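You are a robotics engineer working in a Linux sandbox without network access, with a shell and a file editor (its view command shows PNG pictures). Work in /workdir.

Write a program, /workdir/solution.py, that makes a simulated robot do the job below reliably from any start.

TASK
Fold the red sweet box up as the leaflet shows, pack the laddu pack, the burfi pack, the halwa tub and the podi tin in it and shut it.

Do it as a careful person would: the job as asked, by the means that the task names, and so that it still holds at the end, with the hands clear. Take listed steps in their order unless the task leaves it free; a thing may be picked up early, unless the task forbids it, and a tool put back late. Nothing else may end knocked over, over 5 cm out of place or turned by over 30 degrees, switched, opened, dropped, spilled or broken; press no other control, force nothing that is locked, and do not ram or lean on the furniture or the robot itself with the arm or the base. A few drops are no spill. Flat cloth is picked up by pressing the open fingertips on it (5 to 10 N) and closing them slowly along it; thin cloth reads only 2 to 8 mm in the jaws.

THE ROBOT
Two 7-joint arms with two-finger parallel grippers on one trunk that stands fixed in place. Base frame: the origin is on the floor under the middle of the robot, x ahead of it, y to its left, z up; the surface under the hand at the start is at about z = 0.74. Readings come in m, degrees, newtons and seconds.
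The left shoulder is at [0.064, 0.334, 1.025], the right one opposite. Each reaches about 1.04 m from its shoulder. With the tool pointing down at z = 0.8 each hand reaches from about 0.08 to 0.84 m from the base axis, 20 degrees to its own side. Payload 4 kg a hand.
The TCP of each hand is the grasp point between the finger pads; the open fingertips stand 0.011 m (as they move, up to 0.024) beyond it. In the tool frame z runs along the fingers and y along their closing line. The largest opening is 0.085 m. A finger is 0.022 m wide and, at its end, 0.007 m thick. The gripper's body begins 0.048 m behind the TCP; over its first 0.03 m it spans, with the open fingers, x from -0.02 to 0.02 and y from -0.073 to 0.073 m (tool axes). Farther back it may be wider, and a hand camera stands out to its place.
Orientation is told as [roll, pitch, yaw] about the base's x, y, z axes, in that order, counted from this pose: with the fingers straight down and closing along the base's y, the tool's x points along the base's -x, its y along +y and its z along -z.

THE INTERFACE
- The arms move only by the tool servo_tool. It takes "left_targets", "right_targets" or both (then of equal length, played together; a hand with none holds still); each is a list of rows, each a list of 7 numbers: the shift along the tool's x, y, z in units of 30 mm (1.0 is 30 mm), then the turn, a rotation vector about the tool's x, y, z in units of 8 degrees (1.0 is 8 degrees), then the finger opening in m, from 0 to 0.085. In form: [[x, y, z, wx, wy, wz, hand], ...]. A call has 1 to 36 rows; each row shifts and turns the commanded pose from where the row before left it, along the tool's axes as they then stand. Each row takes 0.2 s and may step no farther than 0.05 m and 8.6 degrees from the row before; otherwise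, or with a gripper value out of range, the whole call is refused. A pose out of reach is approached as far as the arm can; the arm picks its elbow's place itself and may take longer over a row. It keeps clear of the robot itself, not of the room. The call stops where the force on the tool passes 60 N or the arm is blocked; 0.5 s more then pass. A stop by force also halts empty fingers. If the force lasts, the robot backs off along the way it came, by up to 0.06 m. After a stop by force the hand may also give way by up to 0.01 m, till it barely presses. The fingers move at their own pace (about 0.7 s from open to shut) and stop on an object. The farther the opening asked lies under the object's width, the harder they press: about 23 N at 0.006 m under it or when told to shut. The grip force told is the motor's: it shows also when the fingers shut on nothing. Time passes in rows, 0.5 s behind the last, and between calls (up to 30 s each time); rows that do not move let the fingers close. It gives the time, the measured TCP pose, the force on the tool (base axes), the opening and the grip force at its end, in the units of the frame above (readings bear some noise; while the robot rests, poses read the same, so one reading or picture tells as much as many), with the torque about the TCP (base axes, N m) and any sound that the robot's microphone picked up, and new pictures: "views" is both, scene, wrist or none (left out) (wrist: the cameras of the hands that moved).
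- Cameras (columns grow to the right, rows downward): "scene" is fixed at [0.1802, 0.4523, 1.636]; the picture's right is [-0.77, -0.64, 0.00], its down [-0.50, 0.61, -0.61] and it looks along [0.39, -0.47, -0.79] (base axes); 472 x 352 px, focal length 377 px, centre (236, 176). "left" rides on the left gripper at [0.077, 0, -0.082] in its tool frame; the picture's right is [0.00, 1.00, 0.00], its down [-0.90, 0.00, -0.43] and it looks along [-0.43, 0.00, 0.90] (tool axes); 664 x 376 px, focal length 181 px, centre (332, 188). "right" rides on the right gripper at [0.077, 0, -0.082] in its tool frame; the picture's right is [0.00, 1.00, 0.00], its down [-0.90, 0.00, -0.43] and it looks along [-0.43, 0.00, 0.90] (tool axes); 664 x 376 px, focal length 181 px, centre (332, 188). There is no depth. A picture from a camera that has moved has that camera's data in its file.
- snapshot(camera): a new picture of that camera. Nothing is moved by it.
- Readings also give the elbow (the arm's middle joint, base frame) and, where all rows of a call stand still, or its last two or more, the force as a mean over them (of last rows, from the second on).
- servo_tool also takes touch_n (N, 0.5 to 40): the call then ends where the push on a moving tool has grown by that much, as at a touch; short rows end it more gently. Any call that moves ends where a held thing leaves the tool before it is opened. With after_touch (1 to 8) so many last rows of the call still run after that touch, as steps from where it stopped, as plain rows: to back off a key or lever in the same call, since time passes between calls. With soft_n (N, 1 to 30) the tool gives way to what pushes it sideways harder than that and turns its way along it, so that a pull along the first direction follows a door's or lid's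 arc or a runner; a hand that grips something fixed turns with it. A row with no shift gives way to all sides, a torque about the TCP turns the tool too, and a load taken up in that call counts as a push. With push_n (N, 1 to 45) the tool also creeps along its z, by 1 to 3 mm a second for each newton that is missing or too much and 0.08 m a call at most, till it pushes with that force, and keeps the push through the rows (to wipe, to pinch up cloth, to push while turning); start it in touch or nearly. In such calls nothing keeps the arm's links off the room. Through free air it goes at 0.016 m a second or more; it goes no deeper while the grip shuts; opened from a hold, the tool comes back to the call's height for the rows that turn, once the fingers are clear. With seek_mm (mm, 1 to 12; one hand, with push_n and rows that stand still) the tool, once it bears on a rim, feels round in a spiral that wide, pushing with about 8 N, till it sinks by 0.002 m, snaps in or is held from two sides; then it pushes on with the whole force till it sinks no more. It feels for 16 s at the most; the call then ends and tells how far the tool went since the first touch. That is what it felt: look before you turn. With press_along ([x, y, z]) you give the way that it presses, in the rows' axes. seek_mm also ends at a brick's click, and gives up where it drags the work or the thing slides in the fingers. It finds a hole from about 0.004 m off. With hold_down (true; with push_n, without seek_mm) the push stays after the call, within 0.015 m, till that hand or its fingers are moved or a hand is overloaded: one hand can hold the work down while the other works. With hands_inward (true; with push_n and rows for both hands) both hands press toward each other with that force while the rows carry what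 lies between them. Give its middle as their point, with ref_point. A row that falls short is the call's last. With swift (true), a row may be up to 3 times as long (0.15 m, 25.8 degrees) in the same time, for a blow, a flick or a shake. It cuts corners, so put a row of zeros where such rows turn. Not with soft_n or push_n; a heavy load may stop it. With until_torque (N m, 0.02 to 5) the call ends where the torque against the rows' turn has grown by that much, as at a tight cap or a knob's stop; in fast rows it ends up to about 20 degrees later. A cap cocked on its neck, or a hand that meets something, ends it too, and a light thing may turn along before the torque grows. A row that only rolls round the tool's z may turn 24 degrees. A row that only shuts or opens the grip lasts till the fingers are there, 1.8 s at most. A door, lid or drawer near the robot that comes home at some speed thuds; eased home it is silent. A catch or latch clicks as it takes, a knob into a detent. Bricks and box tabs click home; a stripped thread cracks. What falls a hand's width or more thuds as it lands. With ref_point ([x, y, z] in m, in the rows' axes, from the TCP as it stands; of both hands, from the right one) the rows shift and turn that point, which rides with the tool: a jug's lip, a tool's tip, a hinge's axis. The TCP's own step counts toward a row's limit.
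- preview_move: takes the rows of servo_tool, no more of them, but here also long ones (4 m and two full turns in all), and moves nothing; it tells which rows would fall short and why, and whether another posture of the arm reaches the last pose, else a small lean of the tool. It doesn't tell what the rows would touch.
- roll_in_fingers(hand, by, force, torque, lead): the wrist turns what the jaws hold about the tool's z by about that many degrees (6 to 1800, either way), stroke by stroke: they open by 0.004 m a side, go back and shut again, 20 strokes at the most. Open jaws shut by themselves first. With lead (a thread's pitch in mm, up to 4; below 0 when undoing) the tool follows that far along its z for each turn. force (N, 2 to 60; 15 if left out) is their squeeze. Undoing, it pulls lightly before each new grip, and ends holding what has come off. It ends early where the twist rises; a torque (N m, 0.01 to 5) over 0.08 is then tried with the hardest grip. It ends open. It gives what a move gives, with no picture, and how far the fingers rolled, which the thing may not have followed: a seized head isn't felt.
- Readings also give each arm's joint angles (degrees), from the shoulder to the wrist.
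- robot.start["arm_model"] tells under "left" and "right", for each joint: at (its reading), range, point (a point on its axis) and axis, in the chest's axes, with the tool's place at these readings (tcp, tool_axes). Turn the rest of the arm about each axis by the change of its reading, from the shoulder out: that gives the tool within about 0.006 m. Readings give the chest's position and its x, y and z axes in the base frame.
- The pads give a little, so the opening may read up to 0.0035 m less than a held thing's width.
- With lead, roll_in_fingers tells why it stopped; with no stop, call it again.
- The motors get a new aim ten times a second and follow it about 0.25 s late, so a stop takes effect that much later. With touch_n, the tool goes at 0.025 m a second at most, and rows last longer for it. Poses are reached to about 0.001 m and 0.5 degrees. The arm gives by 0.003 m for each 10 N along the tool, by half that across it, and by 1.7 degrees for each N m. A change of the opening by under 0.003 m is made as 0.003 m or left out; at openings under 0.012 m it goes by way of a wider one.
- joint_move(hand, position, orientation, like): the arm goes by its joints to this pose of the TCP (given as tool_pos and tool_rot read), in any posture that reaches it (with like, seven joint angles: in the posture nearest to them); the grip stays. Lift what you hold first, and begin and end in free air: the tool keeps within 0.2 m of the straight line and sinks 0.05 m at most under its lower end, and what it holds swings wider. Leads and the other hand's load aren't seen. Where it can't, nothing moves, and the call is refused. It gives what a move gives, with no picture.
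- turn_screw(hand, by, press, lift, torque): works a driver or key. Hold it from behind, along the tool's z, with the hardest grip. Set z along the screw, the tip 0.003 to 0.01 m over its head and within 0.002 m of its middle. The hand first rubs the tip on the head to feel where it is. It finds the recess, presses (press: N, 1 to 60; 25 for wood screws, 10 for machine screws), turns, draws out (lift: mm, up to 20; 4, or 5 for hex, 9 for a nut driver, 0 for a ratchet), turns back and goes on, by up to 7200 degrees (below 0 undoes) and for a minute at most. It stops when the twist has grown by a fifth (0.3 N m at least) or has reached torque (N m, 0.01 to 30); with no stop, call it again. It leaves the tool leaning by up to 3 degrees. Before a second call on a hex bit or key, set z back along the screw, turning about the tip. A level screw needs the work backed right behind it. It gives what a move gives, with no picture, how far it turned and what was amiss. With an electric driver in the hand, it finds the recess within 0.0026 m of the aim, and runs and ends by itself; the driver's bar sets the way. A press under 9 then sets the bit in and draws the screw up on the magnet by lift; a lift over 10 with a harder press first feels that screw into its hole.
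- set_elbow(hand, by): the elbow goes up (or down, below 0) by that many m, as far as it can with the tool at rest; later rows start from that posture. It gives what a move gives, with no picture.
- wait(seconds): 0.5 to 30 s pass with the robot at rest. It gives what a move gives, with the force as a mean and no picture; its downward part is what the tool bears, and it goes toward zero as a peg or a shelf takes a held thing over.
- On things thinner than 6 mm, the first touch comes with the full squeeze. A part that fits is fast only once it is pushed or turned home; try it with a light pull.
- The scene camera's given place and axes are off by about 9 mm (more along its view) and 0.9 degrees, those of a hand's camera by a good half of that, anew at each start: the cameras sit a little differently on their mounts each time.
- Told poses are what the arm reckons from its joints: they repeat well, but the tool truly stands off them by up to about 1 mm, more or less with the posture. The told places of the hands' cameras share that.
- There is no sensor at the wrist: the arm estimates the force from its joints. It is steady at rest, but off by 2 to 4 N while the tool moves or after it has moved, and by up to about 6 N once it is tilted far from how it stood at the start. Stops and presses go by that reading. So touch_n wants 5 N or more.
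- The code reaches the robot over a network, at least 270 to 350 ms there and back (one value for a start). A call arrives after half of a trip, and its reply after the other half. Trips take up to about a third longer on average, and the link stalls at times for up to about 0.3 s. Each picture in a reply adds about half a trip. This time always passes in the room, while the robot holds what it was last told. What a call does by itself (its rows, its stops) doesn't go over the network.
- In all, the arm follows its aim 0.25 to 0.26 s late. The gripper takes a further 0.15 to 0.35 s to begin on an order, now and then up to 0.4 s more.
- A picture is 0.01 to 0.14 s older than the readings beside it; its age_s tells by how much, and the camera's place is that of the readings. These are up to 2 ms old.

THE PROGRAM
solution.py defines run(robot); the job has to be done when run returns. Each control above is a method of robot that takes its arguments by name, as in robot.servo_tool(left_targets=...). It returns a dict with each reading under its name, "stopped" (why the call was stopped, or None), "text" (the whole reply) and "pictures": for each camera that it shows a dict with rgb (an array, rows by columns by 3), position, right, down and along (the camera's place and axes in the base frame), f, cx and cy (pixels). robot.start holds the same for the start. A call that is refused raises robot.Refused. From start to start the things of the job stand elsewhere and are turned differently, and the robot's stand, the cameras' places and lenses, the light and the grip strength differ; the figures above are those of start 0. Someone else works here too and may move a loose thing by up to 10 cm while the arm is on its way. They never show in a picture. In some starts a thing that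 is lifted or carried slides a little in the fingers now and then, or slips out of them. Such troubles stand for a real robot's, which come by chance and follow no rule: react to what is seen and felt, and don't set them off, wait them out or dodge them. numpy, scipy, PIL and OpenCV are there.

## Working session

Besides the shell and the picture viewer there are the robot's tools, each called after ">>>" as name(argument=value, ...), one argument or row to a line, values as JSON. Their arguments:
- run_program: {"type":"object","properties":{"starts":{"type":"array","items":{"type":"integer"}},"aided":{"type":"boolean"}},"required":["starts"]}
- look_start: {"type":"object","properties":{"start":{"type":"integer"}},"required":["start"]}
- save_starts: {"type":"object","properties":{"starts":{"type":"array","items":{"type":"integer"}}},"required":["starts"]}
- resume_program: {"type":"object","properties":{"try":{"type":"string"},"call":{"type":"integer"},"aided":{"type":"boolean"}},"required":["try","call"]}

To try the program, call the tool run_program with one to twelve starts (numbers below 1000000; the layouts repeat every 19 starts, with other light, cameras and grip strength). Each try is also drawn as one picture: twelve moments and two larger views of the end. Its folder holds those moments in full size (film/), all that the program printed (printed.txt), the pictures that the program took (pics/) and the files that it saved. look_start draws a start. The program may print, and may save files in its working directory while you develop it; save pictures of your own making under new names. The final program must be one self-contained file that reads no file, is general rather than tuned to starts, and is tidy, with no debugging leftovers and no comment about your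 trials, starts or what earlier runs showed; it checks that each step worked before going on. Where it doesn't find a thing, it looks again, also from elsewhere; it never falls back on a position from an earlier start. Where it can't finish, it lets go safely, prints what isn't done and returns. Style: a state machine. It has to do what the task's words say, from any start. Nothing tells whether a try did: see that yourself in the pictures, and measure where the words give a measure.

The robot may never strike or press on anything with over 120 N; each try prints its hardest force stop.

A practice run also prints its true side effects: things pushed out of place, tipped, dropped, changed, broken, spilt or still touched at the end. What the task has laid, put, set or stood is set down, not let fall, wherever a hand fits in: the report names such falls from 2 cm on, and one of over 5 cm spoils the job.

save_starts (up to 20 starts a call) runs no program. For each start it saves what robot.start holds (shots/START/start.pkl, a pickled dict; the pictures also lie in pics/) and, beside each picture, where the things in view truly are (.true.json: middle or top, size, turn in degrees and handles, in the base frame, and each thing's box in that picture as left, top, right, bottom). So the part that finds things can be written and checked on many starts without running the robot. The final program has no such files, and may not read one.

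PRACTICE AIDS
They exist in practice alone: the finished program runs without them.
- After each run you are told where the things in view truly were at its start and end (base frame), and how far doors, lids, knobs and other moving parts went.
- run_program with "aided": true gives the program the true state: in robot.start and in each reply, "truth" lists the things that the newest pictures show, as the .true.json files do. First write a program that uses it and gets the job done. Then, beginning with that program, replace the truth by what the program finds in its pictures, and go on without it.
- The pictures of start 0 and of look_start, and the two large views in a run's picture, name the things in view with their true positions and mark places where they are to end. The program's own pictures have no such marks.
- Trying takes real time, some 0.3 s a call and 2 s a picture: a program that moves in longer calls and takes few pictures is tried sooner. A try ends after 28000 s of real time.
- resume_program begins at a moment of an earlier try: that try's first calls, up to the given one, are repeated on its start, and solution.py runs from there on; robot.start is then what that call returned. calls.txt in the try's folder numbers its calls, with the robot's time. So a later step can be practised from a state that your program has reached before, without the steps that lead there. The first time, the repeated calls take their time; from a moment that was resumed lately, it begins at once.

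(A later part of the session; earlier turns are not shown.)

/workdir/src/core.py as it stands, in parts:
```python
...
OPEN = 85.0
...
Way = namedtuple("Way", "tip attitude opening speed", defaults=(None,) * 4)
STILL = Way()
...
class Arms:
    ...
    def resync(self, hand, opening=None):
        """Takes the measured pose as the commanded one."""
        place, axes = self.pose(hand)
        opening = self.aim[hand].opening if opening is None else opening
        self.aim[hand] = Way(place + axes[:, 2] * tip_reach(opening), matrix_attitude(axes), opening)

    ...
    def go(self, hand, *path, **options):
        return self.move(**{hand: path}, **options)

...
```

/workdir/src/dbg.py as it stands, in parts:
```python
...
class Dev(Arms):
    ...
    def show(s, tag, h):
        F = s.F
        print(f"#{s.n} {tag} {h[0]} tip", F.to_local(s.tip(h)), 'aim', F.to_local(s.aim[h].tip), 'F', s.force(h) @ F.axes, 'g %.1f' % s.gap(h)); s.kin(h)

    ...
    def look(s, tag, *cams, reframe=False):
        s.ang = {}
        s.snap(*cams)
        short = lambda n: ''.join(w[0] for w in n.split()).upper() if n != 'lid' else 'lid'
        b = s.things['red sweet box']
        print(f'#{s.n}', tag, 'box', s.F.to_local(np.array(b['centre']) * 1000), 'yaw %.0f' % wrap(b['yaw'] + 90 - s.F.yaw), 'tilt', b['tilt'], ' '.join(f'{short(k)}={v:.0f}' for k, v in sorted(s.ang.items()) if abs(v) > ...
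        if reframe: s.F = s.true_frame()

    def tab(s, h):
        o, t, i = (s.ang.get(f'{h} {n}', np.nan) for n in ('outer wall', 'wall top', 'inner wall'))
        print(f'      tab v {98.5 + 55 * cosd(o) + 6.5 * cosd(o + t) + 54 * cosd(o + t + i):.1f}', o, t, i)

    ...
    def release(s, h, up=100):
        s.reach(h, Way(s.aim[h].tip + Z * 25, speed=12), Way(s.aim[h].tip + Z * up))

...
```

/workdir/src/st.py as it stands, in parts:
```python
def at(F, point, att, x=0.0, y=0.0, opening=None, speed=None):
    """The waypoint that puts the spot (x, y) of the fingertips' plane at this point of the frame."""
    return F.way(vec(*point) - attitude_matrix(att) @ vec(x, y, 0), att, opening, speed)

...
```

```bash
cd /workdir/runs; for r in 031 033 034 035; do echo "== $r"; tail -n 24 ${r}_start2/printed.txt | cut -c1-210; done
```

```text
== 031
#11 touch -47 46 base 11.0 r tip [ 46.5 -94.8  17.9] aim [ 46.5 -94.8  17.9] F [ 1.5 -0.   3.3] g 13.3
#12  box [ 1. -1.  1.] yaw 1 tilt 0 BW=89 LBE=81 LFE=83 LOW=1 RBE=90 RIW=99 ROW=90 RWT=80
#13   press r tip [ 46.1 -93.   16.5] aim [ 46.5 -94.8   8.9] F [-1.1 -0.4 16.4] g 13.3
#14  box [ 1. -1.  1.] yaw 0 tilt 0 BW=89 LBE=81 LFE=83 LOW=1 RBE=90 RIW=99 ROW=90 RWT=80
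#15   shut r tip [ 47.2 -93.3  16.5] aim [ 46.5 -94.8   8.9] F [ 6.7  0.6 18.2] g 9.7
#16  box [2. 2. 2.] yaw 0 tilt 0 BW=89 LBE=81 LFE=83 RBE=90 RIW=99 ROW=90 RWT=81
#19 touch -47 20 base 11.0 r tip [ 19.6 -94.3  17.7] aim [ 19.6 -94.3  17.7] F [ 2.2 -0.3  2.8] g 13.7
#20  box [ 1. -1.  1.] yaw 0 tilt 0 BW=89 LBE=80 LFE=81 RBE=90 RIW=99 ROW=90 RWT=80
#21   press r tip [ 19.1 -93.   16.1] aim [ 19.6 -94.3   8.7] F [-0.4 -1.9 16.6] g 13.7
#22  box [ 1. -1.  1.] yaw 0 tilt 0 BW=89 FW=89 LBE=80 LFE=81 RBE=90 RIW=99 ROW=90 RWT=82
#23   shut r tip [ 20.1 -93.8  16.1] aim [ 19.6 -94.3   8.7] F [ 3.6 -0.8 18.2] g 9.7
#24  box [2. 1. 2.] yaw 0 tilt 0 BW=89 FW=89 LBE=80 LFE=81 RBE=90 RIW=98 ROW=90 RWT=83
#27 touch -47 5 base 11.0 r tip [  5.5 -95.7  19.2] aim [  5.5 -95.7  19.2] F [ 3.2  0.4 -0.7] g 13.7
#28  box [-0. -1.  1.] yaw -1 tilt 0 FW=89 LBE=80 LFE=80 RBE=90 RIW=97 ROW=90 RWT=82
#29   press r tip [  6.1 -95.2  16.8] aim [  5.5 -95.7  10.2] F [ 3.2 -1.1 10.8] g 13.3
#30  box [-0. -1.  1.] yaw -1 tilt 0 FW=89 LBE=80 LFE=80 RBE=90 RIW=97 ROW=90 RWT=82
#31   shut r tip [  6.2 -95.2  16.7] aim [  5.5 -95.7  10.2] F [ 4.3  0.  12.1] g 9.7
#32  box [-1. -1.  2.] yaw 0 tilt 0 FW=89 LBE=80 LFE=80 RBE=90 RIW=98 ROW=90 RWT=83
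#35 touch -40 5 base 10.1 r tip [  4.9 -94.8  10.7] aim [  4.9 -94.8  10.7] F [ 1.3 -1.3  2.1] g 13.7
#36  box [-1. -1.  1.] yaw 0 tilt 0 BW=89 FW=89 LBE=80 LFE=80 RBE=90 RIW=98 ROW=90 RWT=81
#37   press r tip [  4.5 -93.2   9.8] aim [  4.9 -94.8   1.7] F [-1.1 -2.1 15.5] g 13.3
#38  box [-1. -1.  1.] yaw 0 tilt 0 BW=89 FW=89 LBE=80 LFE=80 RBE=90 RIW=98 ROW=90 RWT=81
#39   shut r tip [  5.6 -93.2   9.7] aim [  4.9 -94.8   1.7] F [ 2.6 -1.1 17.9] g 9.7
#40  box [-1.  2.  2.] yaw 0 tilt 0 BW=89 FW=89 LBE=80 LFE=80 RBE=90 RIW=99 ROW=90 RWT=82
== 033
#17 press r tip [ 42.5 -94.9  14.5] aim [ 42.  -95.    3.5] F [-1.  -0.9 22.8] g 9.7
#18  box [-1. -1.  1.] yaw 1 tilt 0 BW=92 FW=89 LBE=82 LFE=84 LLW=-2 RBE=90 RFE=90 RIW=119 ROW=90 RWT=60
#19 loose r tip [ 41.6 -93.8  13.2] aim [ 42.  -95.    3.5] F [-2.7 -1.5 19.7] g 13.3
#20  box [-1. -1.  1.] yaw 0 tilt 0 BW=92 FW=89 LBE=82 LFE=84 LLW=-2 RBE=90 RFE=90 RIW=110 ROW=90 RWT=66
#21 press r tip [ 42.  -94.7  13.2] aim [ 42.  -95.    3.5] F [-3.7 -1.8 20.6] g 9.7
#22  box [-2. -1.  1.] yaw 1 tilt 0 BW=92 FW=89 LBE=82 LFE=83 LLW=-2 RBE=90 RFE=90 RIW=111 ROW=90 RWT=69
#23 loose r tip [ 41.9 -94.3  13.3] aim [ 42.  -95.    3.5] F [-2.6 -3.  17.8] g 13.7
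#24  box [-2. -1.  1.] yaw 1 tilt 0 BW=92 FW=90 LBE=82 LFE=83 LLW=-2 RBE=90 RFE=90 RIW=108 ROW=90 RWT=69
#25 press r tip [ 42.2 -94.8  13.3] aim [ 42.  -95.    3.5] F [-3.5 -2.2 19.9] g 9.7
#26  box [-2. -1.  1.] yaw 1 tilt 0 BW=92 FW=90 LBE=82 LFE=83 LLW=-2 RBE=90 RFE=90 RIW=110 ROW=90 RWT=70
#27 loose r tip [ 42.  -94.   13.3] aim [ 42.  -95.    3.5] F [-2.  -2.5 16.9] g 13.7
#28  box [-2. -1.  1.] yaw 1 tilt 0 BW=92 FW=90 LBE=82 LFE=83 LLW=-2 RBE=90 RFE=90 RIW=107 ROW=90 RWT=69
Traceback (most recent call last):
  File "solution.py", line 534, in run
    side_pinch(A, 'right', True)
    ~~~~~~~~~~^^^^^^^^^^^^^^^^^^
  File "solution.py", line 521, in side_pinch
    assert heard
           ^^^^^
AssertionError
== 034
#3 shut r tip [ 41.8 -93.7  18.4] aim [ 41.6 -95.   16.9] F [0.3 2.  5.8] g 9.4
#4  box [-1.  0.  1.] yaw 0 tilt 0 BW=92 LBE=82 LFE=84 LLW=-2 RBE=90 RFE=90 RIW=119 ROW=90 RWT=60
#5 press 0 r tip [ 41.9 -93.8  18.4] aim [ 41.6 -95.    7.9] F [-2.8 -1.5 20.9] g 9.4
#6  box [-1.  0.  1.] yaw 0 tilt 0 BW=92 LBE=82 LFE=84 LLW=-2 RBE=90 RFE=90 RIW=119 ROW=90 RWT=61
#7 press -5 r tip [ 41.9 -93.7  18.3] aim [ 41.6 -95.    2.9] F [-5.  -2.7 29.7] g 9.4
#8  box [-1.  0.  1.] yaw 0 tilt 0 BW=92 LBE=82 LFE=84 LLW=-2 RBE=90 RFE=90 RIW=118 ROW=90 RWT=62
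#9 press -10 r tip [ 41.9 -94.1  17.9] aim [ 41.6 -95.   -2.1] F [-7.1 -5.4 38. ] g 9.7
#10  box [-1.  0.  1.] yaw 1 tilt 0 BW=92 LBE=82 LFE=84 LLW=-2 RBE=90 RFE=90 RIW=114 ROW=90 RWT=66
#11 press -15 r tip [ 42.  -94.   17.4] aim [ 41.6 -95.   -7.1] F [-8.6 -6.4 45.8] g 9.7
#12  box [-1.  0.  1.] yaw 1 tilt 0 BW=92 LBE=82 LFE=84 LLW=-2 RBE=90 RFE=90 RIW=111 ROW=90 RWT=69
#13 loose r tip [ 40.9 -93.   15.2] aim [ 41.6 -95.   -7.1] F [-7.7 -8.4 42.6] g 12.2
#14  box [-1.  0.  1.] yaw 1 tilt 0 BW=92 LBE=82 LFE=84 LLW=-2 RBE=90 RFE=90 RIW=107 ROW=90 RWT=72
   !15 heard: click, click
#15 shut r tip [ 40.8 -94.1  14.4] aim [ 41.6 -95.   -7.1] F [-6.7 -5.9 41.2] g 9.7
#16  box [-1.  0.  1.] yaw 1 tilt 0 BW=91 LBE=82 LFE=84 LLW=-2 RBE=90 RFE=90 RIW=100 ROW=90 RWT=80
#17 loose r tip [ 40.8 -92.2  13.2] aim [ 41.6 -95.   -7.1] F [-7.  -5.7 39.3] g 12.2
#18  box [-1.  0.  1.] yaw 0 tilt 0 BW=91 LBE=82 LFE=84 LLW=-2 RBE=90 RFE=90 RIW=89 ROW=90 RWT=91
== 035
#13  box [-0. -1.  1.] yaw 0 tilt 0 BW=92 LBE=83 LFE=85 LLW=-1 RFE=90 RIW=127 ROW=91 RWT=46
 [[12.5, 34.0, 9.7, 111.1, -9.3, 34.6, -88.0], [91.5, 62.7, 47.5, 102.0, 16.5, 6.7, -87.0]]
#14 press r tip [ 40.1 -92.7  15. ] aim [ 41.6 -95.   -7.1] F [-8.4 -5.5 43.7] g 13.7
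#15  box [0. 0. 1.] yaw 0 tilt 0 BW=92 LBE=83 LFE=85 LLW=-1 RFE=90 RIW=104 ROW=90 RWT=71
#16 cycle r tip [ 39.8 -92.7  14.4] aim [ 41.6 -95.   -7.1] F [-9.5 -6.  42.4] g 13.7
#17  box [0. 0. 1.] yaw 0 tilt 0 BW=92 LBE=83 LFE=85 LLW=-1 RFE=90 RIW=104 ROW=90 RWT=71
#18 cycle r tip [ 40.2 -92.5  14.5] aim [ 41.6 -95.   -7.1] F [-7.7 -5.4 41.9] g 13.7
#19  box [0. 0. 1.] yaw 0 tilt 0 BW=92 LBE=83 LFE=85 LLW=-1 RFE=90 RIW=104 ROW=90 RWT=71
#20 cycle r tip [ 41.  -92.3  14.8] aim [ 41.6 -95.   -7.1] F [-6.3 -5.7 42. ] g 14.0
#21  box [0. 0. 1.] yaw 0 tilt 0 BW=92 LBE=83 LFE=85 LLW=-1 RFE=90 RIW=104 ROW=90 RWT=71
#22 cycle r tip [ 41.2 -92.5  14.8] aim [ 41.6 -95.   -7.1] F [-6.8 -5.8 42.4] g 13.7
#23  box [0. 0. 1.] yaw 0 tilt 0 BW=92 LBE=83 LFE=85 LLW=-1 RFE=90 RIW=103 ROW=90 RWT=71
Traceback (most recent call last):
  File "solution.py", line 530, in run
    side_pinch(A, 'right', True)
    ~~~~~~~~~~^^^^^^^^^^^^^^^^^^
  File "solution.py", line 517, in side_pinch
    assert heard
           ^^^^^
AssertionError
```

```bash
cd /workdir/runs; for r in 036 037 038; do echo "== $r"; tail -n 26 ${r}_start2/printed.txt | cut -c1-150; done; cat ../work/vis.py; cat ../work/geo.py
```

```text
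== 036
#3 press r tip [ 41.7 -94.   16.4] aim [ 41.6 -94.    1.9] F [-4.4 -6.5 27.7] g 10.8
#5  box [-0. -1.  1.] yaw 0 tilt 0 BW=92 LBE=83 LFE=85 LLW=-1 RBE=90 RFE=90 RIW=109 ROW=90 RWT=70
      tab v 90.6 89.8 69.5 108.6
#6 roll 1 r tip [ 41.7 -94.2  16.2] aim [ 41.6 -94.6   1.9] F [-4.3 -7.7 26.8] g 10.8
#7  box [-0. -1.  1.] yaw 0 tilt 0 LBE=83 LFE=85 LLW=-1 RBE=90 RFE=90 RIW=109 ROW=90 RWT=70
      tab v 90.7 89.9 69.6 108.6
#8 roll 2 r tip [ 41.8 -94.1  16.2] aim [ 41.6 -95.3   1.9] F [-4.4 -6.8 26.4] g 11.2
#9  box [-0. -1.  1.] yaw 0 tilt 0 LBE=83 LFE=85 LLW=-1 RBE=90 RFE=90 RIW=109 ROW=90 RWT=70
      tab v 90.8 89.9 69.6 108.7
#10 roll 3 r tip [ 41.9 -94.3  16.2] aim [ 41.6 -95.9   1.9] F [-4.4 -7.3 26.6] g 11.2
#11  box [-0. -1.  1.] yaw 0 tilt 0 LBE=83 LFE=85 LLW=-1 RBE=90 RFE=90 RIW=109 ROW=90 RWT=70
      tab v 90.8 89.9 69.5 108.8
#12 roll 4 r tip [ 42.1 -94.5  16.3] aim [ 41.6 -96.6   1.9] F [-2.1 -5.9 26.1] g 11.5
#13  box [-0. -1.  1.] yaw 0 tilt 0 LBE=83 LFE=85 LLW=-1 RBE=90 RFE=90 RIW=109 ROW=90 RWT=69
      tab v 90.9 89.9 69.4 109.0
#14 roll 5 r tip [ 42.  -94.8  16.3] aim [ 41.6 -97.2   1.9] F [-2.2 -6.4 25.7] g 11.5
#15  box [-0. -1.  1.] yaw 0 tilt 0 LBE=83 LFE=85 LLW=-1 RBE=90 RFE=90 RIW=110 ROW=90 RWT=70
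      tab v 92.4 90.0 69.6 110.4
#16 roll 6 r tip [ 42.  -95.5  16.3] aim [ 41.6 -97.9   1.9] F [-2.5 -6.5 26.3] g 11.5
#17  box [-0. -1.  1.] yaw 0 tilt 0 LBE=83 LFE=85 LLW=-1 RBE=90 RFE=90 RIW=110 ROW=90 RWT=70
      tab v 92.4 90.0 69.6 110.4
== 037
#6  box [0. 1. 1.] yaw 0 tilt 0 BW=92 LBE=83 LFE=85 LLW=-1 RIW=110 ROW=90 RWT=70
      tab v 92.4 90.0 69.9 110.1
#7 z -18 roll 6 r tip [ 41.9 -94.3  15.6] aim [ 41.6 -97.9 -10.1] F [-7.5 -9.9 45.9] g 11.9
#8  box [0. 1. 1.] yaw 0 tilt 0 BW=92 LBE=83 LFE=85 LLW=-1 RIW=110 ROW=90 RWT=70
      tab v 92.4 89.9 70.1 109.9
#9 z -18 roll 5 r tip [ 41.8 -94.   15.2] aim [ 41.6 -97.2 -10.1] F [ -9.  -10.2  45.8] g 11.5
#10  box [0. 1. 1.] yaw 0 tilt 0 BW=92 LBE=83 LFE=85 LLW=-1 RIW=110 ROW=90 RWT=70
      tab v 92.2 89.9 70.3 109.5
#11 z -18 roll 4 r tip [ 42.  -93.3  15.3] aim [ 41.6 -96.6 -10.1] F [-8.3 -9.8 45. ] g 11.5
#12  box [0. 1. 1.] yaw 0 tilt 0 BW=92 LBE=83 LFE=85 LLW=-1 RIW=108 ROW=90 RWT=70
      tab v 91.3 89.8 70.5 108.3
#13 z -18 roll 3 r tip [ 42.1 -92.9  15.3] aim [ 41.6 -95.9 -10.1] F [-6.4 -9.1 44.2] g 11.2
#14  box [0. 1. 1.] yaw 0 tilt 0 BW=92 LBE=83 LFE=85 LLW=-1 RIW=108 ROW=90 RWT=71
      tab v 91.3 89.7 71.1 107.8
#15 z -18 roll 2 r tip [ 42.3 -92.4  15.3] aim [ 41.6 -95.3 -10.1] F [-6.7 -9.1 44.3] g 11.5
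#16  box [0. 1. 1.] yaw 0 tilt 0 BW=92 LBE=83 LFE=85 LLW=-1 RIW=107 ROW=90 RWT=72
      tab v 91.3 89.7 71.5 107.4
#17 z -18 roll 0 r tip [ 42.5 -91.8  15.2] aim [ 41.6 -94.  -10.1] F [-6.8 -8.5 43. ] g 12.2
#18  box [0. 1. 1.] yaw 0 tilt 0 BW=92 LBE=83 LFE=85 LLW=-1 RIW=107 ROW=90 RWT=72
      tab v 91.3 89.6 71.8 107.1
#19 z -12 roll 0 r tip [ 42.5 -92.2  15.2] aim [ 41.6 -94.   -4.1] F [-3.9 -6.4 32.6] g 11.9
#20  box [0. 1. 1.] yaw 0 tilt 0 BW=92 LBE=83 LFE=85 LLW=-1 RIW=107 ROW=90 RWT=72
      tab v 91.3 89.6 71.9 107.0
#21 z -6 roll 0 r tip [ 42.7 -92.3  15.6] aim [ 41.6 -94.    1.9] F [-1.5 -4.1 22.2] g 11.5
#22  box [0. 1. 1.] yaw 0 tilt 0 BW=92 LBE=83 LFE=85 LLW=-1 RIW=107 ROW=90 RWT=72
      tab v 91.3 89.6 71.6 107.3
== 038
#3 press r tip [ 41.2 -93.2  15.5] aim [ 41.6 -94.   -7.1] F [-7.6 -7.2 41.8] g 13.0
#5  box [-1. -1.  1.] yaw 0 tilt 0 BW=92 LBE=83 LFE=85 LLW=-1 RIW=105 ROW=90 RWT=71
      tab v 88.2 89.6 70.6 104.9
#6 roll 0+ r tip [ 41.3 -93.3  15.3] aim [ 41.6 -95.3  -7.1] F [-7.  -6.9 39.8] g 13.3
#7  box [-0. -1.  1.] yaw 0 tilt 0 BW=92 LBE=83 LFE=85 LLW=-1 RIW=106 ROW=90 RWT=70
      tab v 88.3 89.8 69.8 105.8
#8 roll 2+ r tip [ 41.4 -93.4  15.3] aim [ 41.6 -95.9  -7.1] F [-6.9 -7.2 40.2] g 13.3
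#9  box [-0. -1.  1.] yaw 0 tilt 0 BW=92 LBE=83 LFE=85 LLW=-1 RIW=106 ROW=90 RWT=70
      tab v 88.6 89.8 69.7 106.2
#10 roll 3+ r tip [ 41.5 -93.6  15.3] aim [ 41.6 -96.6  -7.1] F [-7.2 -6.  39.9] g 13.7
#11  box [-0. -1.  1.] yaw 0 tilt 0 BW=92 LBE=83 LFE=85 LLW=-1 RIW=106 ROW=90 RWT=70
      tab v 88.7 89.9 69.7 106.4
#12 roll 4+ r tip [ 41.7 -93.9  15.4] aim [ 41.6 -97.2  -7.1] F [-5.7 -6.3 39. ] g 14.4
#13  box [0. 0. 1.] yaw 0 tilt 0 BW=92 LBE=83 LFE=85 LLW=-1 RIW=107 ROW=90 RWT=70
      tab v 88.9 89.9 69.6 106.7
#14 roll 5+ r tip [ 41.7 -94.1  15.6] aim [ 41.6 -97.9  -7.1] F [-5.6 -5.  38.8] g 14.8
#15  box [0. 0. 1.] yaw 0 tilt 0 BW=92 LBE=83 LFE=85 LLW=-1 RIW=107 ROW=90 RWT=70
      tab v 89.2 89.9 69.6 107.0
#16 roll 6+ r tip [ 41.8 -94.4  15.6] aim [ 41.6 -98.5  -7.1] F [-5.9 -5.1 39. ] g 14.8
#17  box [0. 0. 1.] yaw 0 tilt 0 BW=92 LBE=83 LFE=85 LLW=-1 RIW=107 ROW=90 RWT=70
      tab v 89.5 89.9 69.6 107.3
#18 roll 7+ r tip [ 41.8 -94.8  15.6] aim [ 41.6 -99.2  -7.2] F [-6.8 -4.3 38.7] g 15.1
#19  box [0. 0. 1.] yaw 0 tilt 0 BW=92 LBE=83 LFE=85 LLW=-1 RIW=108 ROW=90 RWT=70
      tab v 90.2 89.9 69.6 108.0
import numpy as np, cv2, json
from PIL import Image
def load(path):
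    d=json.load(open(path.replace('.png','.json')))
    d={k:(np.array(v) if isinstance(v,list) else v) for k,v in d.items()}
    d['rgb']=np.array(Image.open(path).convert('RGB')); return d
def proj(c,P):
    q=np.asarray(P,float)-c['position']; z=q@c['along']
    return np.stack([c['cx']+c['f']*(q@c['right'])/z, c['cy']+c['f']*(q@c['down'])/z],-1)
def rect(c,x0,x1,y0,y1,z,res):
    xs=np.arange(x1,x0,-res); ys=np.arange(y1,y0,-res)
    P=np.stack([*np.meshgrid(xs,ys,indexing='ij'),np.full((len(xs),len(ys)),z)],-1)
    uv=(proj(c,P)-0.5).astype(np.float32)
    return cv2.remap(c['rgb'],uv[...,0],uv[...,1],cv2.INTER_CUBIC)
import sys, json; sys.path.insert(0,'/workdir/work')
exec(open('/workdir/src/core.py').read()+open('/workdir/src/model.py').read())
np.set_printoptions(precision=1, suppress=True, linewidth=200)
def boxpts(x,y,h,step=3):
    g=[np.linspace(a,b,max(2,int(abs(b-a)/step)+1)) for a,b in (x,y,h)]
    P=np.stack(np.meshgrid(*g,indexing='ij'),-1); m=np.ones(P.shape[:3],bool); m[1:-1,1:-1,1:-1]=False
    return P[m]
def rod(a,b,r,xh):
    return np.vstack([boxpts((-xh,xh),(p[0]-r,p[0]+r),(p[1]-r,p[1]+r),5) for p in np.linspace(a,b,9)])
def gripper(w):
    d=24-tip_reach(w); parts={}
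    for s,n in ((1,'+'),(-1,'-')):
        m=np.array([1,s,1])
        parts['pad'+n]=boxpts((-11,11),(w/2,w/2+8),(0,36),2)*m
        parts['knuckle'+n]=np.vstack([boxpts((-14,14),(w/2+1,w/2+33),(38,52)),rod((w/2+26,45),(56+w/9,85+w/9),5,14),rod((w/2+8,46),(13,102-d),4,20)])*m
    parts['palm']=boxpts((-15,15),(-30,30),(71-d,95-d),4)
    a=np.linspace(0,6.28,40)
    parts['body']=np.array([(r*np.cos(t),r*np.sin(t),h) for h,r in [(h,min(40,20+(h-78+d))) for h in np.arange(80-d,330,6)] for t in a])
    parts['cam']=np.vstack([boxpts((62,107),(-21,21),(103-d,137-d),4),boxpts((40,62),(-15,15),(125-d,148-d),4)])
    parts['sbox']=boxpts((-56,-35),(-20,20),(100-d,142-d),4)
    parts['vision']=boxpts((30,88),(-46,46),(170-d,205-d),5)
    return {k:v*[1,1,-1] for k,v in parts.items()}
def posed(tip,att,w):
    R=attitude_matrix(att); return {k:v@R.T+tip for k,v in gripper(w).items()}
def dist(P,name,pl):
    R,t=pl[name]; q=(P-t)@R; o=np.array(PANELS[name].outline,float)
    a,b=o,np.roll(o,-1,0); e=b-a
    s=np.clip(((q[:,None,:2]-a)*e).sum(-1)/np.maximum((e*e).sum(-1),1e-9),0,1)
    de=np.linalg.norm(q[:,None,:2]-a-s[...,None]*e,axis=-1).min(1)
    c=((a[:,1]>q[:,None,1])!=(b[:,1]>q[:,None,1]))&(q[:,None,0]<a[:,0]+(q[:,None,1]-a[:,1])*e[:,0]/np.where(e[:,1]==0,1e-9,e[:,1]))
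    de[c.sum(1)%2==1]=0
    return np.hypot(de,np.maximum(abs(q[:,2]-1.4)-1.4,0)).min()
def short(n): return ''.join(w[0] for w in n.split()).upper() if ' ' in n else n
def check(tag,way,angles,w=0,lim=10,other=None):
    w=w if way.opening is None else way.opening
    G=posed(np.array(way.tip,float),way.attitude,w); pl=placements(angles); out=[]
    for k,P in G.items():
        for n in PANELS:
            d=dist(P,n,pl)
            if d<lim: out.append(f'{k}/{short(n)} {d:.0f}')
        if P[:,2].min()<3: out.append(f'{k}/table {P[:,2].min():.0f}')
    if other is not None:
        from scipy.spatial import cKDTree
        O=posed(np.array(other.tip,float),other.attitude,other.opening or 0)
        T=cKDTree(np.vstack(list(O.values()))); out.append('| hands %.0f'%T.query(np.vstack(list(G.values())))[0].min())
    print(tag,np.array(way.tip,float),tuple(way.attitude),' '.join(out))
def draw(items,path='/workdir/work/s.png',S=1.3):
    rows=[]
    for ways,angles in items:
        pl=placements(angles); row=[]
        for i,j,sx,o in ((0,2,1,(200,280)),(1,2,-1,(220,280)),(1,0,-1,(220,180))):
            im=np.full((int(300*S),int(440*S),3),255,np.uint8)
            px=lambda P:np.int32(np.stack([(o[0]+sx*P[:,i])*S,(o[1]-P[:,j])*S],-1))
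            for way,col in zip(ways,((0,0,200),(0,140,0))):
                for P in posed(np.array(way.tip,float),way.attitude,way.opening or 0).values():
                    for p in px(P): cv2.circle(im,tuple(map(int,p)),0,col)
            for n,p in PANELS.items():
                R,t=pl[n]; cv2.polylines(im,[px(np.array([(*q,1.4) for q in p.outline])@R.T+t)],True,(220,0,0),1)
            row.append(im)
        rows.append(np.hstack(row))
    from PIL import Image; Image.fromarray(np.vstack(rows)).save(path)
def at(point, att, x=0.0, y=0.0, opening=0): return Way(vec(*point)-attitude_matrix(att)@vec(x,y,0),att,opening)
def arc(centre,out,r,a): return vec(*centre)+vec(*out,0)*r*cosd(a)+Z*r*sind(a)
import pickle
_st=pickle.load(open('/workdir/shots/2/start.pkl','rb')); CH={h:Chain(_st,h) for h in HANDS}
def kin(tag,h,way,boxes=((460,150,0),(490,260,0))):
    out=[]
    for x,y,yaw in boxes:
        F=Frame(x,y,740,yaw); w=F.way(way.tip,way.attitude,way.opening or 0)
        R=attitude_matrix(w.attitude); p=w.tip-R[:,2]*tip_reach(w.opening); q=CH[h].posture(p,w.attitude)
        err=np.linalg.norm(CH[h].forward(q)[0]-p)
        ey=SIDE[h]*332+421*sind(q[1])*sind(-SIDE[h]*q[0])
        bad=err>1 or q[3]>140 or q[3]<12 or not 12<q[5]<112 or abs(q[6])>168
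        out.append(f"j4 {q[3]:.0f} j5 {q[4]:.0f} j6 {q[5]:.0f} j7 {q[6]:.0f} ey {ey:.0f}"+(' BAD' if bad else ''))
    print('   kin',tag,h,' | '.join(out))
```

```bash
cd /workdir/src
cat > t13.py <<'E'

def run(robot):
    A = Dev(robot); F = A.F; h = 'right'; s = -1
    A.resync(h, 13.0); A.resync('left', 55.0)
    def span(z, g): return at(F, (34, s * 95, z), (180, -46, 0), -11, 0, g, 4)
    A.go(h, span(14, 13), STILL, span(14, 0), STILL, STILL, STILL); A.show('shut', h); A.look('', h, 'scene'); A.tab(h)
    A.go('left', Way(opening=OPEN), STILL, STILL, STILL); A.release('left'); A.look('let go', h, 'left'); A.tab(h)
    A.go(h, span(-16, 0), STILL, STILL); A.show('press', h); A.look('', h, 'left'); A.tab(h)
    for i in range(3):
        for g in (12.5, 0):
            A.go(h, span(-16, g), STILL, STILL, STILL, STILL); A.show(f'g {g}', h); A.look('', h, 'left'); A.tab(h)
E
cat core.py model.py dbg.py st.py t13.py > ../solution.py; sed -n 195,206p ../runs/033_start2/calls.txt | cut -c1-150
```

```text
195 410.2 s snapshot
196 414.2 s wait
197 414.5 s snapshot
198 416.7 s servo_tool
199 418.5 s servo_tool
200 418.8 s snapshot
201 421.6 s servo_tool
202 422.0 s snapshot
203 424.3 s servo_tool
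204 424.6 s snapshot
205 427.7 s servo_tool
206 428.0 s snapshot
```

>>> resume_program(
  try="033_start2",
  call=202,
  aided=true,
)

```text
start 2: the program ran to its end; ended at 457 s after 29 calls; force stops 1, the hardest at 62 N; side effects: sweet box right side is still touched; sweet box right roll is still touched; sweet box right inner is still touched; picture: runs/039_start2/film.png
truly, at the start (base frame, m): red sweet box middle [0.377, 0.075, 0.741], turned -94.0 degrees; laddu pack middle [0.416, -0.222, 0.758], turned -52.0 degrees; red sweet box inside top [0.381, 0.075, 0.743], turned -94.0 degrees; burfi pack middle [0.397, -0.344, 0.758], turned -52.0 degrees; halwa tub middle [0.47, -0.29, 0.758], turned -52.0 degrees; podi tin middle [0.343, -0.275, 0.758], turned -52.0 degrees; red sweet box right outer wall middle [0.369, -0.051, 0.741], turned to -0.0 degrees (shut 90.0, open 0.0); red sweet box right wall top middle [0.367, -0.081, 0.741], turned to 0.0 degrees (shut 90.0, open 0.0); red sweet box right back ear middle [0.454, -0.051, 0.741], turned to 0.0 degrees (shut 90.0, open 0.0); red sweet box right front ear middle [0.284, -0.04, 0.741], turned to -0.0 degrees (shut 90.0, open 0.0); red sweet box back wall middle [0.463, 0.07, 0.741], turned to -0.0 degrees (shut 90.0, open 0.0); red sweet box right inner wall middle [0.365, -0.112, 0.741], turned to 0.0 degrees (shut 90.0, open 0.0); red sweet box front wall middle [0.291, 0.081, 0.741], turned to 0.0 degrees (shut 90.0, open 0.0); draining board middle [0.406, -0.283, 0.744], turned -52.0 degrees; red sweet box right lid wing middle [0.543, -0.043, 0.741], turned to 0.0 degrees (shut 90.0, open 0.0); red sweet box lid middle [0.548, 0.064, 0.741], turned to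 -0.0 degrees (shut 90.0, open 0.0)
truly, at the end (base frame, m): red sweet box middle [0.473, 0.193, 0.742], turned -89.0 degrees; laddu pack middle [0.416, -0.222, 0.758], turned -52.0 degrees; red sweet box inside top [0.477, 0.193, 0.743], turned -89.0 degrees; burfi pack middle [0.397, -0.344, 0.758], turned -52.0 degrees; halwa tub middle [0.47, -0.29, 0.758], turned -52.0 degrees; red sweet box right back ear middle [0.51, 0.099, 0.769], turned to 89.5 degrees (shut 90.0, open 0.0); red sweet box right inner wall middle [0.476, 0.101, 0.769], turned to 85.5 degrees (shut 90.0, open 0.0); red sweet box right outer wall middle [0.476, 0.095, 0.769], turned to 89.6 degrees (shut 90.0, open 0.0); red sweet box right wall top middle [0.476, 0.098, 0.796], turned to 95.0 degrees (shut 90.0, open 0.0); red sweet box right front ear middle [0.442, 0.097, 0.769], turned to 89.5 degrees (shut 90.0, open 0.0); red sweet box left lid wing middle [0.548, 0.302, 0.854], turned to -1.5 degrees (shut 90.0, open 0.0); red sweet box right lid wing middle [0.553, 0.087, 0.853], turned to 0.0 degrees (shut 90.0, open 0.0); red sweet box back wall middle [0.534, 0.195, 0.77], turned to 87.7 degrees (shut 90.0, open 0.0); red sweet box lid middle [0.55, 0.195, 0.852], turned to -13.2 degrees (shut 90.0, open 0.0); red sweet box front wall middle [0.413, 0.192, 0.769], turned to 87.8 degrees (shut 90.0, open 0.0); red sweet box left back ear middle [0.506, 0.294, 0.77], turned to 79.5 degrees (shut 90.0, open 0.0)
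truly, parts that move: red sweet box right outer wall turns from 90 (shut) to 0 (open) degrees: -0 at the start, -0 to 90.3 on the way, 89.6 at the end; red sweet box right wall top turns from 90 (shut) to 0 (open) degrees: 0 at the start, 0 to 95 on the way, 95 at the end; red sweet box right back ear turns from 90 (shut) to 0 (open) degrees: 0 at the start, 0 to 89.7 on the way, 89.5 at the end; red sweet box right front ear turns from 90 (shut) to 0 (open) degrees: -0 at the start, -0 to 89.7 on the way, 89.5 at the end; red sweet box back wall turns from 90 (shut) to 0 (open) degrees: -0 at the start, -0 to 91.6 on the way, 87.7 at the end; red sweet box right inner wall turns from 90 (shut) to 0 (open) degrees: 0 at the start, 0 to 112.2 on the way, 85.5 at the end; red sweet box front wall turns from 90 (shut) to 0 (open) degrees: 0 at the start, 0 to 87.8 on the way, 87.8 at the end; red sweet box right lid wing turns from 90 (shut) to 0 (open) degrees: 0 at the start, 0 to 0 on the way, 0 at the end
#1 shut r tip [ 45.  -94.3  17.7] aim [ 41.6 -95.   21.9] F [ 6.6  2.9 12.7] g 9.4
#3  box [-1.  0.  1.] yaw 0 tilt 0 BW=92 LBE=82 LFE=84 LLW=-2 RIW=112 ROW=90 RWT=68
      tab v 92.4 90.1 68.1 111.8
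#8 let go box [-2.  1.  2.] yaw 0 tilt 0 BW=86 FW=84 LBE=80 LFE=82 LLW=-2 lid=-14 RBE=90 RFE=90 RIW=111 ROW=90 RWT=69 TF=-6
      tab v 92.5 90.1 69.3 110.8
   !9 heard: click, click | stopped in row 10 (right hand): the force on the tool passed its limit at 62 N (the readings are from after the stop); the commanded pose is now the measured one
#9 press r tip [ 46.  -92.8  14.8] aim [ 45.7 -92.8  15. ] F [1.8 0.9 1.5] g 9.7
#11  box [0. 2. 2.] yaw 0 tilt 0 BW=88 FW=88 LBE=80 LLW=-2 lid=-13 RBE=90 RFE=90 RIW=90 ROW=90 RWT=91
      tab v 92.5 89.5 90.8 89.7
#12 g 12.5 r tip [ 44.6 -89.9  13.3] aim [ 41.6 -95.   -8.1] F [ 5.1 -1.1 40.5] g 12.2
#14  box [0.1 3.  1. ] yaw 0 tilt 0 BW=88 FW=88 LBE=80 LLW=-2 lid=-13 RBE=90 RFE=90 RIW=88 ROW=90 RWT=92
      tab v 92.5 90.1 92.2 88.3
#15 g 0 r tip [ 44.7 -90.1  13.4] aim [ 41.6 -95.   -8.1] F [ 3.9 -0.7 45.5] g 9.7
#17  box [-0.9  4.   2. ] yaw 0 tilt 1 BW=88 FW=88 LBE=80 LLW=-2 lid=-13 RBE=90 RFE=90 RIW=86 ROW=90 RWT=95
      tab v 92.5 89.6 94.7 85.8
#18 g 12.5 r tip [ 44.5 -88.9  13.4] aim [ 41.6 -95.   -8.1] F [ 3.6 -1.8 39.6] g 12.2
#20  box [-0.9  5.   2. ] yaw 0 tilt 0 BW=88 FW=88 LBE=80 LLW=-2 lid=-13 RBE=90 RFE=90 RIW=86 ROW=90 RWT=95
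      tab v 92.4 89.7 94.8 85.6
#21 g 0 r tip [ 44.5 -89.5  13.3] aim [ 41.6 -95.   -8.1] F [ 2.8  0.1 41.2] g 9.7
#23  box [-1.9  5.   2. ] yaw 1 tilt 0 BW=88 FW=88 LBE=80 LLW=-2 lid=-13 RBE=90 RFE=90 RIW=86 ROW=90 RWT=95
      tab v 92.5 89.6 95.0 85.5
#24 g 12.5 r tip [ 44.4 -89.   13.2] aim [ 41.6 -95.   -8.1] F [ 4.6 -0.7 38.8] g 12.2
#26  box [-1.9  4.   2. ] yaw 1 tilt 0 BW=88 FW=88 LBE=80 LLW=-2 lid=-13 RBE=90 RFE=90 RIW=86 ROW=90 RWT=95
      tab v 92.4 89.5 94.9 85.5
#27 g 0 r tip [ 44.3 -90.1  13.3] aim [ 41.6 -95.   -8.1] F [ 1.7 -1.5 39.5] g 9.7
#29  box [-1.9  4.   2. ] yaw 0 tilt 0 BW=88 FW=88 LBE=80 LLW=-2 lid=-13 RBE=90 RFE=90 RIW=86 ROW=90 RWT=95
      tab v 92.5 89.6 95.0 85.5
```

```bash
cd /workdir
python3 -c "
from PIL import Image
print(Image.open('work/maps.png').size, Image.open('work/scenes.png').size)"; ls shots/0 shots/0/pics; cat shots/0/pics/000_scene.true.json | head -c 1800
```

```text
(1600, 1335) (1888, 1760)
shots/0:
pics
start.pkl

shots/0/pics:
000_left.json
000_left.png
000_left.true.json
000_right.json
000_right.png
000_right.true.json
000_scene.json
000_scene.png
000_scene.true.json
{"time_s": 0.0, "things": [{"name": "red sweet box", "centre": [0.419, 0.054, 0.741], "size": [0.196, 0.118, 0.003], "yaw": -104.0, "tilt": 0, "foot_top_z": [0.74, 0.743], "box": [216, 216, 304, 292]}, {"name": "laddu pack", "centre": [0.425, -0.362, 0.758], "size": [0.064, 0.04, 0.02], "yaw": 170.0, "tilt": 0, "foot_top_z": [0.748, 0.768]}, {"name": "red sweet box inside", "top": [0.422, 0.053, 0.743], "size": [0.152, 0.091], "yaw": -104.0}, {"name": "burfi pack", "centre": [0.358, -0.259, 0.758], "size": [0.064, 0.04, 0.02], "yaw": 170.0, "tilt": 0, "foot_top_z": [0.748, 0.768], "box": [329, 175, 339, 190]}, {"name": "halwa tub", "centre": [0.339, -0.347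, 0.758], "size": [0.048, 0.048, 0.021], "yaw": 170.0, "tilt": 0, "foot_top_z": [0.748, 0.769]}, {"name": "podi tin", "centre": [0.444, -0.274, 0.758], "size": [0.048, 0.048, 0.021], "yaw": 170.0, "tilt": 0, "foot_top_z": [0.748, 0.769], "box": [316, 164, 325, 174]}, {"name": "red sweet box right outer wall", "centre": [0.387, -0.068, 0.741], "moves": "turns", "axis": [-0.97, 0.25, 0.0], "pivot": [0.394, -0.041, 0.741], "now": -0.0, "shut_open": [90.0, 0.0], "box": [275, 206, 319, 247]}, {"name": "red sweet box right front ear", "centre": [0.306, -0.042, 0.741], "handles": [[0.305, -0.063, 0.741]], "moves": "turns", "axis": [-0.97, 0.25, 0.0], "pivot": [0.31, -0.016, 0.741], "now": -0.0, "shut_open": [90.0, 0.0], "box": [304, 238, 328, 263]}, {"name": "red sweet box front wall", "centre": [0.335, 0.075, 0.741], "moves": "turns", "axis": [0.25, 0.97, 0.0], "pivot": [0.361, 0.068, 0.741], "now": 0.0, "shut_open": [90.0, 0.0], "box": [245, 248, 318, 309]}, {"name": "red sweet box right wall top", "centre": [0.38, -0.098, 0.741], "moves": "turns", "axis": [-0.97, 0.25, 0.0], "pivot": [0.38, -0.095, 0.741], "now": 0.0, "shu
```

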